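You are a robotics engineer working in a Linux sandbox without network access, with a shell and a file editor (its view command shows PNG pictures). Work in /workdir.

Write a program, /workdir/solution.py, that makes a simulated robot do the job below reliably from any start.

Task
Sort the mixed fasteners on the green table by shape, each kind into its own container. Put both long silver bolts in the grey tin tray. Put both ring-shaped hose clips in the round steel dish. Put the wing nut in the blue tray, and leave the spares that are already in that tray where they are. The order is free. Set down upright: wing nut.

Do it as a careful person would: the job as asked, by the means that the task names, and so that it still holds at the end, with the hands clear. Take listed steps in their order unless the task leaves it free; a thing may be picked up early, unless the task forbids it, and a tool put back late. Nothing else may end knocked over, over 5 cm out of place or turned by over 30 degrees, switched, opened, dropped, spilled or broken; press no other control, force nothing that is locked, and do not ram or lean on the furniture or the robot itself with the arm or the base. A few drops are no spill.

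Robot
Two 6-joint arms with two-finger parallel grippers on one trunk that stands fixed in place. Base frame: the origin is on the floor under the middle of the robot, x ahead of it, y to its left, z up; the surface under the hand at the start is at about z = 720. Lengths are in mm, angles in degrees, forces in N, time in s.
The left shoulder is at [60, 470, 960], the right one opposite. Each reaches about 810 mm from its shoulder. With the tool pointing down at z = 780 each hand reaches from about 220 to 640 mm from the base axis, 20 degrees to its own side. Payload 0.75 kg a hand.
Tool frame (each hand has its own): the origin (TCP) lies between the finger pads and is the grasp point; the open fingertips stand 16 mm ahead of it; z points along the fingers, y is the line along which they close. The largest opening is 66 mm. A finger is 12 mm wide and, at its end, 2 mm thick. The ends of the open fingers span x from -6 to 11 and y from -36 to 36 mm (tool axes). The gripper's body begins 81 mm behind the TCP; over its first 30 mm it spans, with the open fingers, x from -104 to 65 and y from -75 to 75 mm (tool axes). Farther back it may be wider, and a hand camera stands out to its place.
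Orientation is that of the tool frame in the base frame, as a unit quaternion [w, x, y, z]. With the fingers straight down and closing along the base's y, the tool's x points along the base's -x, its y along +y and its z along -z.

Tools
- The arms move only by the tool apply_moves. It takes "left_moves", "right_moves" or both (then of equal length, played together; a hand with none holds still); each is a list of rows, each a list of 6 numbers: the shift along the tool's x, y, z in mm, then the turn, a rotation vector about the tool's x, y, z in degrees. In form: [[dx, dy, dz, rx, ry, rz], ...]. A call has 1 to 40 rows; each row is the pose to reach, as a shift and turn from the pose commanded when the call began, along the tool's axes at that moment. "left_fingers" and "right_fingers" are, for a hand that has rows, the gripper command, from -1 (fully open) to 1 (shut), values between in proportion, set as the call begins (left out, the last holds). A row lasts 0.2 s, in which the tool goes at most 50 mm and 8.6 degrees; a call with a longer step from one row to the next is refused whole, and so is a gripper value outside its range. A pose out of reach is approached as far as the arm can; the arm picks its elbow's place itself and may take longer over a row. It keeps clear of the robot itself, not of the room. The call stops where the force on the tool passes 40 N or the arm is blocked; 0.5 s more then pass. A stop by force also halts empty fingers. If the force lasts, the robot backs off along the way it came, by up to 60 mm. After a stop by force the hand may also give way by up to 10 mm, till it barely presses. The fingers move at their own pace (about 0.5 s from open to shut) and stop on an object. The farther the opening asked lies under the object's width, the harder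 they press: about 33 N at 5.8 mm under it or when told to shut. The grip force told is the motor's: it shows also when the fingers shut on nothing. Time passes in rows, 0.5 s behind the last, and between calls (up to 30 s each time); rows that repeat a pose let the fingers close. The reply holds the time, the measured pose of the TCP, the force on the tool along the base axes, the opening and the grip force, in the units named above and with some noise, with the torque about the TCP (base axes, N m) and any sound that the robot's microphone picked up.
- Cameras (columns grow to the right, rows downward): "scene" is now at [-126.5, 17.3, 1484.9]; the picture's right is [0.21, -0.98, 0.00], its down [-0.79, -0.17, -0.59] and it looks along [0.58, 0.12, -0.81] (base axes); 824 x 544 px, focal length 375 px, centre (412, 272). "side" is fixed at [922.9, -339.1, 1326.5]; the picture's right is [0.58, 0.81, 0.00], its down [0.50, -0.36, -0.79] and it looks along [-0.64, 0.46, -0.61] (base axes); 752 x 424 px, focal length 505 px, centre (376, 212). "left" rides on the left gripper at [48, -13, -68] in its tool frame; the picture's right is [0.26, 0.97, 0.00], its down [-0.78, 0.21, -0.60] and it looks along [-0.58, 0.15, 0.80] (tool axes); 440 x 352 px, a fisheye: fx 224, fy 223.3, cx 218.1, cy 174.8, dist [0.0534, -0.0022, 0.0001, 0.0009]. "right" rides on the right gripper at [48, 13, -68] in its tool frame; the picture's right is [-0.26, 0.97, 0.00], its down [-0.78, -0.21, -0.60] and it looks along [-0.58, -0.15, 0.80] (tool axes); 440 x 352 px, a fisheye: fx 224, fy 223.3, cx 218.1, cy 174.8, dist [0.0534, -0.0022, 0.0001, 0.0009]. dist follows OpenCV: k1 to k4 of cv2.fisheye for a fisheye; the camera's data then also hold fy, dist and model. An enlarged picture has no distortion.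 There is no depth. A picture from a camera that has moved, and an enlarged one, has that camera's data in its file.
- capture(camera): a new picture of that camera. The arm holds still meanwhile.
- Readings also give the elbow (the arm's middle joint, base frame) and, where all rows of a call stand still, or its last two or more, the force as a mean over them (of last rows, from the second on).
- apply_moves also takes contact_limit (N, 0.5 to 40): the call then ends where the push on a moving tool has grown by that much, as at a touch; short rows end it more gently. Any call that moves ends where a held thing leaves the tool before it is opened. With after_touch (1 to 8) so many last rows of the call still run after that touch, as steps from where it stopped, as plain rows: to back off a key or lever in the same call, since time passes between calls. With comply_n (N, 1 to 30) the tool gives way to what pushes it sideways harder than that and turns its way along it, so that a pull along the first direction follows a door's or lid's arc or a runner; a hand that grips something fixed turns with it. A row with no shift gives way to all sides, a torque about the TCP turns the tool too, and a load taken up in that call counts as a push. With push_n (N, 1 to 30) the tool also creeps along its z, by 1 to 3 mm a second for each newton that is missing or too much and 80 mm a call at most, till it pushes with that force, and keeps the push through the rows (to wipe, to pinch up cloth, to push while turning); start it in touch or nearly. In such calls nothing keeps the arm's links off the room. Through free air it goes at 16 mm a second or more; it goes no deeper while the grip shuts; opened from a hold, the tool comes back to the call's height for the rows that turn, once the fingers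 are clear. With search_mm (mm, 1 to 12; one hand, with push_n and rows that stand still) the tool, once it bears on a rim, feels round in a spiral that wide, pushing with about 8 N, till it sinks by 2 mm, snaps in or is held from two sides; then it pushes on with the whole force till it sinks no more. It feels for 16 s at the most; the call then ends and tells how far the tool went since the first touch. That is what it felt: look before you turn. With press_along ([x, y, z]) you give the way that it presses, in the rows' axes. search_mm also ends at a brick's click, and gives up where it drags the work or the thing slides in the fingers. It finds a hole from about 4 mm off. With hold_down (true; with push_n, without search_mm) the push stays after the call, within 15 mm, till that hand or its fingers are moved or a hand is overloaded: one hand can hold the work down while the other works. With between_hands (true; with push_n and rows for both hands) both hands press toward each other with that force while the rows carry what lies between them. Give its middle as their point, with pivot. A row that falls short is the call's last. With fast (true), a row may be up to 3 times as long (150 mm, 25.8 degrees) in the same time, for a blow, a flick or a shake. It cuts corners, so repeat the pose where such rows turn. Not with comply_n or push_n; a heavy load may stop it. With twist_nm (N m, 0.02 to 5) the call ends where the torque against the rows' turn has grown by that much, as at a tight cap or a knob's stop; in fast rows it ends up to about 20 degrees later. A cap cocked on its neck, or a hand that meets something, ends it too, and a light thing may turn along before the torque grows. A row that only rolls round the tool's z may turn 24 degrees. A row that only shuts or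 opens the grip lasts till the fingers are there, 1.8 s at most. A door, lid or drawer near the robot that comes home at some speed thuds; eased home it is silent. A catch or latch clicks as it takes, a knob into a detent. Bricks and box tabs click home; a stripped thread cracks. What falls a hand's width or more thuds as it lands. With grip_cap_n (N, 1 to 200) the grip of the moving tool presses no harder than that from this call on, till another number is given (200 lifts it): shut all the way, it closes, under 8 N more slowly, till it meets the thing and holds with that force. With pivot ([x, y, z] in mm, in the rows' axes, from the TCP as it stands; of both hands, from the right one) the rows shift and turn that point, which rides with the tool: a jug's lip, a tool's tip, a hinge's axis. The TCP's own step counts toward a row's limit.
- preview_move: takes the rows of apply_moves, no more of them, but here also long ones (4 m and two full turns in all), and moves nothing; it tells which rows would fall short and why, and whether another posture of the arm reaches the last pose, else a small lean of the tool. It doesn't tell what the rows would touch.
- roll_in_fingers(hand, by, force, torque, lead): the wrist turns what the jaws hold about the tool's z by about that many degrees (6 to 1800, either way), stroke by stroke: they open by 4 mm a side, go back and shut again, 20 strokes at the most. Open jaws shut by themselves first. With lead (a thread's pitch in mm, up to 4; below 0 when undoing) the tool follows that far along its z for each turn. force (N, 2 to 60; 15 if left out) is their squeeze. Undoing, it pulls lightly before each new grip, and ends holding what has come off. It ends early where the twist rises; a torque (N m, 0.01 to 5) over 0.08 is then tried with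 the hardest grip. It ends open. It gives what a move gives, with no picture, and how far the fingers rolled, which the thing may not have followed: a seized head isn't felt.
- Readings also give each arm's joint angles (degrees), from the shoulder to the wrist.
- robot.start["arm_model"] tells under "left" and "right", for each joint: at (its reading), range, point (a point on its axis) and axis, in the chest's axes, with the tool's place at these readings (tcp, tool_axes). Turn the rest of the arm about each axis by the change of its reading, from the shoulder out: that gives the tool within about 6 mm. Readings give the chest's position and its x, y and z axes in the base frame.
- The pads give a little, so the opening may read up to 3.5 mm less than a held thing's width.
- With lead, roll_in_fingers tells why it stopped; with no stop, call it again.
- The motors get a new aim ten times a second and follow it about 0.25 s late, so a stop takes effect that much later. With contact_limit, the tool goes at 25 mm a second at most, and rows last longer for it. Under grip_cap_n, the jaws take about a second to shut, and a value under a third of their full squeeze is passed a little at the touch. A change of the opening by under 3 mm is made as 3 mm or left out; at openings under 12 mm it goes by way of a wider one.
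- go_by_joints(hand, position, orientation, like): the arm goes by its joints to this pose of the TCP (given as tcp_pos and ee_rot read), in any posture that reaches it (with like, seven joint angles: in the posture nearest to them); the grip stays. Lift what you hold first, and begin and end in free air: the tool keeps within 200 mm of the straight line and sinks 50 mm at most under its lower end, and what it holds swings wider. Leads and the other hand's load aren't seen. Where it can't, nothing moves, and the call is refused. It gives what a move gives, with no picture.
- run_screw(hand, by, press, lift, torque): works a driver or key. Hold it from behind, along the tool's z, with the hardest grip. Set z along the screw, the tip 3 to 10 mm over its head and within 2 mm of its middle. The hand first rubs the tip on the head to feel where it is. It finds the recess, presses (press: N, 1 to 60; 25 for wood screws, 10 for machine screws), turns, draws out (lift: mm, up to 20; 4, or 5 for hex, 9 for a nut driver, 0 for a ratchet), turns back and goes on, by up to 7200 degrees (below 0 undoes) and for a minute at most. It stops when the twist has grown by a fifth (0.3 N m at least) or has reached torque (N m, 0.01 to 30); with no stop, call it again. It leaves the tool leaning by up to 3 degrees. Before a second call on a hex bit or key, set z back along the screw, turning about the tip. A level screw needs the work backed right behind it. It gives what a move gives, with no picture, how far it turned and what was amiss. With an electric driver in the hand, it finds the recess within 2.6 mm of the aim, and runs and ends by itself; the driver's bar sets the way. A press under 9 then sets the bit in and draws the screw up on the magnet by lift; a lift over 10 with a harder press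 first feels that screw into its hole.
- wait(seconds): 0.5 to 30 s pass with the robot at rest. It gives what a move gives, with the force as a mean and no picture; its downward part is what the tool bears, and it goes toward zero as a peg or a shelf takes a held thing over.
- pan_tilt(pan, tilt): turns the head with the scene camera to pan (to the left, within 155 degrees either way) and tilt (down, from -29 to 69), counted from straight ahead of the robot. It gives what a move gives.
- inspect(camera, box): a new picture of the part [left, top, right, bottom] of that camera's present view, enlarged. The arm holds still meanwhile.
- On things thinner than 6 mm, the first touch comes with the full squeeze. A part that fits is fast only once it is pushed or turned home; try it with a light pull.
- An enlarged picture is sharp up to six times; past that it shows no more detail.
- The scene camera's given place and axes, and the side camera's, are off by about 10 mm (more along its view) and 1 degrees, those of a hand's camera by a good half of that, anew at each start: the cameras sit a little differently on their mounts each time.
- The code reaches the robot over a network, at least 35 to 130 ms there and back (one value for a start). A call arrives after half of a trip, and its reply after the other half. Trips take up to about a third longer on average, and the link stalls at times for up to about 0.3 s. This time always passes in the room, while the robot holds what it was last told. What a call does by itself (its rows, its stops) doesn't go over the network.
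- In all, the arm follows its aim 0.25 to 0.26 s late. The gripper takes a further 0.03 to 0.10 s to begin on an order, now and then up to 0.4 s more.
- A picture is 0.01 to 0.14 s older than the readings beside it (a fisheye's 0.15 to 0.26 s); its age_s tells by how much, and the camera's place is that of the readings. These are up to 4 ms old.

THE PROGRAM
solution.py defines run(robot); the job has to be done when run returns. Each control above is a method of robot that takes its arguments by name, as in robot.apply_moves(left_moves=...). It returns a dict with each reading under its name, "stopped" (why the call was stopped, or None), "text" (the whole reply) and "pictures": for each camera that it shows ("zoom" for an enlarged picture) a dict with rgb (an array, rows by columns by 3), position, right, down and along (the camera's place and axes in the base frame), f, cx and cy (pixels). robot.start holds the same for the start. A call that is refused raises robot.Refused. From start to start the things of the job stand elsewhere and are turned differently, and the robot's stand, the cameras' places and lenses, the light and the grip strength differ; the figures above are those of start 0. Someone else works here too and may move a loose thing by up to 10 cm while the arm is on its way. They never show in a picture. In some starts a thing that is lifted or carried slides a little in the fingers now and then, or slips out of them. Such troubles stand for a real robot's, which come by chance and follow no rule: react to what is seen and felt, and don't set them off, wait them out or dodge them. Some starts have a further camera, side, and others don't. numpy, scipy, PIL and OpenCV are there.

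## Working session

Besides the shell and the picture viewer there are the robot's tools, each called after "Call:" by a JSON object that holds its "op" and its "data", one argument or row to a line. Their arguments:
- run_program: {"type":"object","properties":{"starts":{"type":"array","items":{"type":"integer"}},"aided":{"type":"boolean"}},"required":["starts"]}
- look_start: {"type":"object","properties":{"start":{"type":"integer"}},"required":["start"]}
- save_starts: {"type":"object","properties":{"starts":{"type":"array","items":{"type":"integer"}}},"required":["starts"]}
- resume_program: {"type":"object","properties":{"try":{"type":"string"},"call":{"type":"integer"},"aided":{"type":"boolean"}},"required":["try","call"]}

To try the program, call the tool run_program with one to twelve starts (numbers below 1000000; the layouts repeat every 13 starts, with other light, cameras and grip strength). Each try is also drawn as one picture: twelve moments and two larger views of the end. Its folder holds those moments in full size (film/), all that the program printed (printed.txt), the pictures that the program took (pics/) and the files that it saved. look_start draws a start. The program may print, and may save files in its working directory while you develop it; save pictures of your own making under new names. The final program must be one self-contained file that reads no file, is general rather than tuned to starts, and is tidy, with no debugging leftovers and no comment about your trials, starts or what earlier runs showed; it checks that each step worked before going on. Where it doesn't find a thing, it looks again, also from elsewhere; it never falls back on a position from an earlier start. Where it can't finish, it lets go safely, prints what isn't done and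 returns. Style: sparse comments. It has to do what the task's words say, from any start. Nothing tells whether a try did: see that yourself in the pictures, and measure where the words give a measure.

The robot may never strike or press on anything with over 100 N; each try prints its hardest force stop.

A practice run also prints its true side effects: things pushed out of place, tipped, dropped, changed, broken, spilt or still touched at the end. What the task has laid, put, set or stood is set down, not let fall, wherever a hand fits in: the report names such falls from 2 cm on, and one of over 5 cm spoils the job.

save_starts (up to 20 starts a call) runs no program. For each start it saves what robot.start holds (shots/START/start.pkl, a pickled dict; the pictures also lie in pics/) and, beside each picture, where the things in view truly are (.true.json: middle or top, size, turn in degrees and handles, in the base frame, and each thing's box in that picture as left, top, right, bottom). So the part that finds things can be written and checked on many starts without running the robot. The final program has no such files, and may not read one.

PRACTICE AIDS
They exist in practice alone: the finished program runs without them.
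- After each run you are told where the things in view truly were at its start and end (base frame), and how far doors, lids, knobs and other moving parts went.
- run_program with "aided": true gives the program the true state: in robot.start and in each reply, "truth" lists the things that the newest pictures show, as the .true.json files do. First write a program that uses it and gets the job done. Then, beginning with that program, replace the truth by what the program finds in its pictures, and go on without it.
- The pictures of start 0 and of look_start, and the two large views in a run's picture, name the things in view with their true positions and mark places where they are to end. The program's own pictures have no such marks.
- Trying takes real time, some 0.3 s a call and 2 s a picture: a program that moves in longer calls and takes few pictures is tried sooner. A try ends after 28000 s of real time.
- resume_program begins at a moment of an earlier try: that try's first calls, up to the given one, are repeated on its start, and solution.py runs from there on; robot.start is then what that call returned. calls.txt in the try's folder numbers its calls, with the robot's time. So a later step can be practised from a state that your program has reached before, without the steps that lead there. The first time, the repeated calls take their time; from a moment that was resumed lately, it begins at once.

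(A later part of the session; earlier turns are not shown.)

Call:
{"op": "run_program", "data": {
  "starts": [3007,3008,3009,3010,3011,3012,3013]
}}

```text
start 3007: the program ran to its end; ended at 276 s after 229 calls; force stops 0; side effects: none; picture: runs/039_start3007/film.png
truly, at the start (base frame, mm): bolt middle [230.0, -33.0, 729.0], turned 87.0 degrees; tin scrap tray middle [354.0, -166.0, 731.0], turned 76.0 degrees; bolt middle [398.0, -45.0, 729.0], turned 129.0 degrees; hose clip middle [300.0, 168.0, 726.0], turned -100.0 degrees; steel parts dish middle [359.0, 308.0, 741.0], turned -65.0 degrees; hose clip middle [391.0, 49.0, 726.0], turned -52.0 degrees; wing nut middle [451.0, 113.0, 730.0], turned -85.0 degrees; blue spares tray middle [592.0, 82.0, 731.0], turned 10.0 degrees; spark plug middle [532.0, -67.0, 728.0], turned 160.0 degrees; clear glass fuse middle [515.0, -190.0, 723.0], turned 110.0 degrees; blown glass fuse middle [545.0, -150.0, 723.0], turned 55.0 degrees; spare fibre washer middle [544.0, 40.0, 722.0], turned 15.0 degrees; blue spare coil middle [532.0, 100.0, 733.0], turned 18.0 degrees; copper wire reel middle [603.0, -47.0, 744.0], turned 100.0 degrees; spare fibre washer middle [589.0, 50.0, 722.0], turned 3.0 degrees; insulating tape middle [595.0, -165.0, 729.0], turned 90.0 degrees
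truly, at the end (base frame, mm): bolt middle [354.0, -150.0, 731.0], turned 42.0 degrees; tin scrap tray middle [354.0, -166.0, 731.0], turned 76.0 degrees; bolt middle [349.0, -190.0, 731.0], turned -172.0 degrees; hose clip middle [371.0, 284.0, 740.0], turned -98.0 degrees; steel parts dish middle [359.0, 308.0, 741.0], turned -65.0 degrees; hose clip middle [357.0, 331.0, 740.0], turned -107.0 degrees; wing nut middle [624.0, 63.0, 732.0], turned -30.0 degrees; blue spares tray middle [592.0, 82.0, 731.0], turned 10.0 degrees; multimeter dial middle [568.0, 485.0, 751.0], turned to -0.0 degrees (shut -48.0, open 48.0); pink multimeter middle [565.0, 485.0, 738.0], turned 90.0 degrees; pliers middle [532.0, -317.0, 728.0], turned 102.0 degrees; black test probe middle [575.0, 385.0, 725.0], turned -180.0 degrees; clear glass fuse middle [515.0, -190.0, 723.0], turned 110.0 degrees; red test probe middle [575.0, 590.0, 725.0], turned -180.0 degrees
truly, parts that move: multimeter dial turns from -48 (shut) to 48 (open) degrees: -0 at the start, -0 to -0 on the way, -0 at the end
All parts are in their containers.

start 3008: the program ran to its end; ended at 295 s after 252 calls; force stops 0; side effects: none; picture: runs/039_start3008/film.png
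truly, at the start (base frame, mm): bolt middle [219.0, -11.0, 729.0], turned 92.0 degrees; tin scrap tray middle [339.0, -226.0, 731.0], turned 138.0 degrees; bolt middle [439.0, -32.0, 729.0], turned -32.0 degrees; hose clip middle [318.0, 101.0, 726.0], turned -93.0 degrees; steel parts dish middle [385.0, 259.0, 741.0], turned -6.0 degrees; hose clip middle [409.0, 132.0, 726.0], turned -104.0 degrees; wing nut middle [341.0, -38.0, 730.0], turned 34.0 degrees; blue spares tray middle [580.0, 72.0, 732.0], turned -120.0 degrees; spark plug middle [532.0, -118.0, 728.0], turned 160.0 degrees; clear glass fuse middle [515.0, -240.0, 723.0], turned 110.0 degrees; blown glass fuse middle [545.0, -200.0, 723.0], turned 55.0 degrees; copper wire reel middle [603.0, -97.0, 744.0], turned 100.0 degrees; spare fibre washer middle [558.0, 95.0, 724.0], turned -127.0 degrees; insulating tape middle [595.0, -215.0, 729.0], turned 90.0 degrees; yellow spare coil middle [605.0, 59.0, 734.0], turned -126.0 degrees; flux pot lid middle [635.0, -155.0, 723.0], turned 90.0 degrees
truly, at the end (base frame, mm): bolt middle [317.0, -210.0, 730.0], turned 78.0 degrees; tin scrap tray middle [339.0, -226.0, 731.0], turned 138.0 degrees; bolt middle [356.0, -244.0, 731.0], turned 28.0 degrees; hose clip middle [369.0, 279.0, 740.0], turned -115.0 degrees; steel parts dish middle [385.0, 259.0, 741.0], turned -6.0 degrees; hose clip middle [395.0, 235.0, 740.0], turned -102.0 degrees; wing nut middle [545.0, 54.0, 732.0], turned 138.0 degrees; blue spares tray middle [580.0, 72.0, 731.0], turned -120.0 degrees; multimeter dial middle [568.0, 435.0, 751.0], turned to -0.0 degrees (shut -48.0, open 48.0); pliers middle [532.0, -368.0, 728.0], turned 102.0 degrees; pink multimeter middle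 [565.0, 435.0, 738.0], turned 90.0 degrees; clear glass fuse middle [515.0, -240.0, 723.0], turned 110.0 degrees; black test probe middle [575.0, 335.0, 725.0], turned -180.0 degrees; red test probe middle [575.0, 540.0, 725.0], turned 180.0 degrees; solder reel middle [600.0, -280.0, 733.0], turned 120.0 degrees; top left parts cabinet drawer middle [524.0, 811.0, 968.0], slid to 0.0 (shut 0.0, open 125.0)
truly, parts that move: multimeter dial turns from -48 (shut) to 48 (open) degrees: -0 at the start, -0 to -0 on the way, -0 at the end; top left parts cabinet drawer slides from 0 (shut) to 125 (open) mm: 0 at the start, 0 to 0 on the way, 0 at the end
the hose clip has been moved; looking again
All parts are in their containers.

start 3009: the program ran to its end; ended at 269 s after 231 calls; force stops 0; side effects: none; picture: runs/039_start3009/film.png
truly, at the start (base frame, mm): bolt middle [320.0, -180.0, 729.0], turned 0.0 degrees; tin scrap tray middle [430.0, -130.0, 731.0], turned 90.0 degrees; bolt middle [333.0, 27.0, 729.0], turned -37.0 degrees; hose clip middle [297.0, 248.0, 726.0], turned 92.0 degrees; steel parts dish middle [418.0, 265.0, 741.0], turned 177.0 degrees; hose clip middle [412.0, 43.0, 726.0], turned 144.0 degrees; wing nut middle [359.0, -28.0, 730.0], turned -6.0 degrees; blue spares tray middle [616.0, 87.0, 731.0], turned 131.0 degrees; yellow spare coil middle [596.0, 67.0, 733.0], turned 125.0 degrees; black test probe middle [575.0, 335.0, 725.0], turned -180.0 degrees; spare fibre washer middle [645.0, 100.0, 722.0], turned 124.0 degrees; blue spare coil middle [631.0, 26.0, 733.0], turned 140.0 degrees; multimeter dial middle [568.0, 435.0, 751.0], turned to -0.0 degrees (shut -48.0, open 48.0); pink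 multimeter middle [565.0, 435.0, 738.0], turned 90.0 degrees; spare fibre washer middle [677.0, 67.0, 722.0], turned 136.0 degrees; spark plug middle [532.0, -117.0, 728.0], turned 160.0 degrees
truly, at the end (base frame, mm): bolt middle [432.0, -155.0, 731.0], turned 28.0 degrees; tin scrap tray middle [430.0, -129.0, 731.0], turned 90.0 degrees; bolt middle [426.0, -110.0, 731.0], turned -132.0 degrees; hose clip middle [410.0, 283.0, 740.0], turned 81.0 degrees; steel parts dish middle [418.0, 264.0, 741.0], turned 178.0 degrees; hose clip middle [421.0, 227.0, 740.0], turned 178.0 degrees; wing nut middle [571.0, 106.0, 732.0], turned -29.0 degrees; blue spares tray middle [616.0, 87.0, 731.0], turned 131.0 degrees; multimeter dial middle [568.0, 435.0, 751.0], turned to -0.0 degrees (shut -48.0, open 48.0); pliers middle [532.0, -367.0, 728.0], turned 102.0 degrees; pink multimeter middle [565.0, 435.0, 738.0], turned 90.0 degrees; clear glass fuse middle [515.0, -240.0, 723.0], turned 110.0 degrees; red test probe middle [575.0, 540.0, 725.0], turned -180.0 degrees; black test probe middle [575.0, 335.0, 725.0], turned -180.0 degrees; top left parts cabinet drawer middle [524.0, 811.0, 968.0], slid to 0.0 (shut 0.0, open 125.0); solder reel middle [600.0, -280.0, 733.0], turned 120.0 degrees
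truly, parts that move: multimeter dial turns from -48 (shut) to 48 (open) degrees: -0 at the start, -0 to -0 on the way, -0 at the end; top left parts cabinet drawer slides from 0 (shut) to 125 (open) mm: 0 at the start, 0 to 0 on the way, 0 at the end; second left parts cabinet drawer slides from 0 (shut) to 125 (open) mm: 0 at the start, 0 to 0 on the way, 0 at the end
All parts are in their containers.

start 3010: the program ran to its end; ended at 268 s after 228 calls; force stops 0; side effects: none; picture: runs/039_start3010/film.png
truly, at the start (base frame, mm): bolt middle [255.0, -123.0, 729.0], turned -86.0 degrees; tin scrap tray middle [399.0, -158.0, 731.0], turned -55.0 degrees; bolt middle [292.0, -42.0, 729.0], turned -107.0 degrees; hose clip middle [271.0, 66.0, 726.0], turned -10.0 degrees; steel parts dish middle [368.0, 367.0, 741.0], turned -140.0 degrees; hose clip middle [390.0, 116.0, 726.0], turned -179.0 degrees; wing nut middle [396.0, 174.0, 730.0], turned 125.0 degrees; blue spares tray middle [635.0, 113.0, 731.0], turned -122.0 degrees; black test probe middle [575.0, 385.0, 725.0], turned -180.0 degrees; multimeter dial middle [568.0, 485.0, 751.0], turned to -0.0 degrees (shut -48.0, open 48.0); pink multimeter middle [565.0, 485.0, 738.0], turned 90.0 degrees; spare fibre washer middle [614.0, 137.0, 722.0], turned -130.0 degrees; spark plug middle [532.0, -67.0, 728.0], turned 160.0 degrees; spare fibre washer middle [580.0, 85.0, 722.0], turned -92.0 degrees; clear glass fuse middle [515.0, -190.0, 723.0], turned 110.0 degrees; blown glass fuse middle [545.0, -150.0, 723.0], turned 55.0 degrees
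truly, at the end (base frame, mm): bolt middle [413.0, -175.0, 731.0], turned -112.0 degrees; tin scrap tray middle [399.0, -158.0, 731.0], turned -55.0 degrees; bolt middle [387.0, -142.0, 731.0], turned -131.0 degrees; hose clip middle [341.0, 368.0, 740.0], turned 9.0 degrees; steel parts dish middle [368.0, 367.0, 741.0], turned -140.0 degrees; hose clip middle [399.0, 367.0, 740.0], turned -143.0 degrees; wing nut middle [611.0, 98.0, 732.0], turned 141.0 degrees; blue spares tray middle [635.0, 113.0, 731.0], turned -122.0 degrees; multimeter dial middle [568.0, 485.0, 751.0], turned to -0.0 degrees (shut -48.0, open 48.0); pliers middle [532.0, -317.0, 728.0], turned 102.0 degrees; pink multimeter middle [565.0, 485.0, 738.0], turned 90.0 degrees; black test probe middle [575.0, 385.0, 725.0], turned -180.0 degrees; clear glass fuse middle [515.0, -190.0, 723.0], turned 110.0 degrees; red test probe middle [575.0, 590.0, 725.0], turned -180.0 degrees
truly, parts that move: multimeter dial turns from -48 (shut) to 48 (open) degrees: -0 at the start, -0 to -0 on the way, -0 at the end
All parts are in their containers.

start 3011: the program ran to its end; ended at 267 s after 222 calls; force stops 0; side effects: none; picture: runs/039_start3011/film.png
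truly, at the start (base frame, mm): bolt middle [319.0, -143.0, 729.0], turned 82.0 degrees; tin scrap tray middle [429.0, -202.0, 731.0], turned -177.0 degrees; bolt middle [420.0, -15.0, 729.0], turned 180.0 degrees; hose clip middle [338.0, 75.0, 726.0], turned -149.0 degrees; steel parts dish middle [398.0, 229.0, 741.0], turned -108.0 degrees; hose clip middle [423.0, 41.0, 726.0], turned 91.0 degrees; wing nut middle [246.0, 25.0, 730.0], turned -30.0 degrees; blue spares tray middle [597.0, 52.0, 731.0], turned 94.0 degrees; spark plug middle [532.0, -118.0, 728.0], turned 160.0 degrees; clear glass fuse middle [515.0, -240.0, 723.0], turned 110.0 degrees; blown glass fuse middle [545.0, -200.0, 723.0], turned 55.0 degrees; copper wire reel middle [603.0, -97.0, 744.0], turned 100.0 degrees; blue spare coil middle [573.0, -5.0, 733.0], turned 102.0 degrees; insulating tape middle [595.0, -215.0, 729.0], turned 90.0 degrees; yellow spare coil middle [569.0, 48.0, 733.0], turned 88.0 degrees; solder reel middle [600.0, -280.0, 733.0], turned 120.0 degrees
truly, at the end (base frame, mm): bolt middle [454.0, -199.0, 731.0], turned 69.0 degrees; tin scrap tray middle [429.0, -202.0, 731.0], turned -177.0 degrees; bolt middle [403.0, -201.0, 731.0], turned -130.0 degrees; hose clip middle [420.0, 227.0, 740.0], turned -152.0 degrees; steel parts dish middle [398.0, 229.0, 741.0], turned -108.0 degrees; hose clip middle [371.0, 213.0, 740.0], turned 63.0 degrees; wing nut middle [573.0, 100.0, 732.0], turned -169.0 degrees; blue spares tray middle [597.0, 52.0, 731.0], turned 94.0 degrees; pliers middle [532.0, -368.0, 728.0], turned 102.0 degrees; multimeter dial middle [568.0, 435.0, 751.0], turned to -0.0 degrees (shut -48.0, open 48.0); pink multimeter middle [565.0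, 435.0, 738.0], turned 90.0 degrees; clear glass fuse middle [515.0, -240.0, 723.0], turned 110.0 degrees; black test probe middle [575.0, 335.0, 725.0], turned -180.0 degrees; red test probe middle [575.0, 540.0, 725.0], turned 180.0 degrees; solder reel middle [600.0, -280.0, 733.0], turned 120.0 degrees; blown glass fuse middle [545.0, -200.0, 723.0], turned 55.0 degrees
truly, parts that move: multimeter dial turns from -48 (shut) to 48 (open) degrees: -0 at the start, -0 to -0 on the way, -0 at the end; top left parts cabinet drawer slides from 0 (shut) to 125 (open) mm: 0 at the start, 0 to 0 on the way, 0 at the end
All parts are in their containers.

start 3012: the program ran to its end; ended at 247 s after 216 calls; force stops 0; side effects: none; picture: runs/039_start3012/film.png
truly, at the start (base frame, mm): bolt middle [330.0, -25.0, 729.0], turned -177.0 degrees; tin scrap tray middle [388.0, -162.0, 731.0], turned -75.0 degrees; bolt middle [506.0, -51.0, 729.0], turned 95.0 degrees; hose clip middle [373.0, 123.0, 726.0], turned 0.0 degrees; steel parts dish middle [428.0, 287.0, 741.0], turned -1.0 degrees; hose clip middle [483.0, 127.0, 726.0], turned 130.0 degrees; wing nut middle [266.0, 157.0, 730.0], turned -11.0 degrees; blue spares tray middle [650.0, 173.0, 731.0], turned -77.0 degrees; clear glass fuse middle [565.0, -190.0, 723.0], turned 110.0 degrees; spare fibre washer middle [602.0, 224.0, 722.0], turned -90.0 degrees; spark plug middle [582.0, -68.0, 728.0], turned 160.0 degrees; blown glass fuse middle [595.0, -150.0, 723.0], turned 55.0 degrees; black test probe middle [625.0, 385.0, 725.0], turned -180.0 degrees; multimeter dial middle [618.0, 485.0, 751.0], turned to -0.0 degrees (shut -48.0, open 48.0); blue spare coil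 middle [665.0, 233.0, 733.0], turned -70.0 degrees; pink multimeter middle [615.0, 485.0, 738.0], turned 90.0 degrees
truly, at the end (base frame, mm): bolt middle [394.0, -186.0, 731.0], turned -142.0 degrees; tin scrap tray middle [388.0, -162.0, 731.0], turned -75.0 degrees; bolt middle [382.0, -134.0, 731.0], turned 48.0 degrees; hose clip middle [409.0, 280.0, 740.0], turned 47.0 degrees; steel parts dish middle [428.0, 287.0, 741.0], turned -1.0 degrees; hose clip middle [459.0, 293.0, 740.0], turned 107.0 degrees; wing nut middle [631.0, 221.0, 732.0], turned 111.0 degrees; blue spares tray middle [650.0, 173.0, 731.0], turned -77.0 degrees; multimeter dial middle [618.0, 485.0, 751.0], turned to -0.0 degrees (shut -48.0, open 48.0); pliers middle [582.0, -318.0, 728.0], turned 102.0 degrees; pink multimeter middle [615.0, 485.0, 738.0], turned 90.0 degrees; black test probe middle [625.0, 385.0, 725.0], turned -180.0 degrees
truly, parts that move: multimeter dial turns from -48 (shut) to 48 (open) degrees: -0 at the start, -0 to -0 on the way, -0 at the end
All parts are in their containers.

start 3013: the program ran to its end; ended at 299 s after 234 calls; force stops 0; side effects: none; picture: runs/039_start3013/film.png
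truly, at the start (base frame, mm): bolt middle [229.0, -95.0, 729.0], turned 70.0 degrees; tin scrap tray middle [355.0, -216.0, 731.0], turned -125.0 degrees; bolt middle [433.0, -75.0, 729.0], turned -77.0 degrees; hose clip middle [383.0, 167.0, 726.0], turned -104.0 degrees; steel parts dish middle [378.0, 296.0, 741.0], turned 77.0 degrees; hose clip middle [290.0, 39.0, 726.0], turned -173.0 degrees; wing nut middle [259.0, 123.0, 730.0], turned -13.0 degrees; blue spares tray middle [628.0, 78.0, 731.0], turned -139.0 degrees; spare fibre washer middle [406.0, 26.0, 720.0], turned 20.0 degrees; spark plug middle [532.0, -117.0, 728.0], turned 160.0 degrees; clear glass fuse middle [515.0, -240.0, 723.0], turned 110.0 degrees; blown glass fuse middle [545.0, -200.0, 723.0], turned 55.0 degrees; copper wire reel middle [603.0, -97.0, 744.0], turned 100.0 degrees; black test probe middle [575.0, 335.0, 725.0], turned -180.0 degrees; multimeter dial middle [568.0, 435.0, 751.0], turned to -0.0 degrees (shut -48.0, open 48.0); spare fibre washer middle [614.0, 107.0, 722.0], turned -146.0 degrees
truly, at the end (base frame, mm): bolt middle [351.0, -238.0, 731.0], turned 21.0 degrees; tin scrap tray middle [355.0, -216.0, 731.0], turned -125.0 degrees; bolt middle [370.0, -191.0, 731.0], turned 177.0 degrees; hose clip middle [357.0, 305.0, 740.0], turned -87.0 degrees; steel parts dish middle [378.0, 296.0, 741.0], turned 77.0 degrees; hose clip middle [406.0, 285.0, 740.0], turned -164.0 degrees; wing nut middle [591.0, 64.0, 732.0], turned 121.0 degrees; blue spares tray middle [628.0, 78.0, 731.0], turned -139.0 degrees; multimeter dial middle [568.0, 435.0, 751.0], turned to -0.0 degrees (shut -48.0, open 48.0); pliers middle [532.0, -367.0, 728.0], turned 102.0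 degrees; pink multimeter middle [565.0, 435.0, 738.0], turned 90.0 degrees; clear glass fuse middle [515.0, -240.0, 723.0], turned 110.0 degrees; black test probe middle [575.0, 335.0, 725.0], turned -180.0 degrees; red test probe middle [575.0, 540.0, 725.0], turned -180.0 degrees; solder reel middle [600.0, -280.0, 733.0], turned 120.0 degrees; top left parts cabinet drawer middle [524.0, 811.0, 968.0], slid to 0.0 (shut 0.0, open 125.0)
truly, parts that move: multimeter dial turns from -48 (shut) to 48 (open) degrees: -0 at the start, -0 to -0 on the way, -0 at the end; top left parts cabinet drawer slides from 0 (shut) to 125 (open) mm: 0 at the start, 0 to 0 on the way, 0 at the end
All parts are in their containers.
```

```bash
cd /workdir; md5sum solution.py runs/039_start3013/solution.py runs/036_start200/solution.py; ls -d runs/03[6-9]_* | wc -l; echo slips; grep -l "left the tool" runs/03[6-9]_*/printed.txt | cut -d/ -f2 | tr '\n' ' '; echo; echo not-where-seen; grep -lE "has been moved|not where it was|not below" runs/03[6-9]_*/printed.txt | cut -d/ -f2 | tr '\n' ' '; echo; cat runs/03[6-9]_*/printed.txt | sort | uniq -c; grep -nE "^(import|from) " solution.py
```

```text
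ea8db5a012cd0332f65391d8b524c197  solution.py
ea8db5a012cd0332f65391d8b524c197  runs/039_start3013/solution.py
ea8db5a012cd0332f65391d8b524c197  runs/036_start200/solution.py
26
slips
036_start204 036_start205 037_start208 037_start210 
not-where-seen
036_start202 036_start203 037_start206 037_start209 037_start212 038_start3001 038_start3002 039_start3008 
     26 All parts are in their containers.
      1 the bolt has been moved; looking again
      2 the bolt is not below the fingers; looking again
      2 the bolt is not where it was; looking again
      2 the hose clip has been moved; looking again
      1 the left arm did not get there: stopped in row 5 (left hand): the held thing left the tool; looking again
      1 the left arm did not get there: stopped in row 7 (left hand): the held thing left the tool; looking again
      1 the right arm did not get there: stopped in row 5 (right hand): the held thing left the tool; looking again
      1 the right arm did not get there: stopped in row 8 (right hand): the held thing left the tool; looking again
      1 the wing nut has been moved; looking again
7:from copy import copy
8:from dataclasses import dataclass, replace
9:from functools import cached_property
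10:from itertools import product
12:import cv2
13:import numpy as np
14:from scipy.optimize import least_squares
15:from scipy.spatial.transform import Rotation
```

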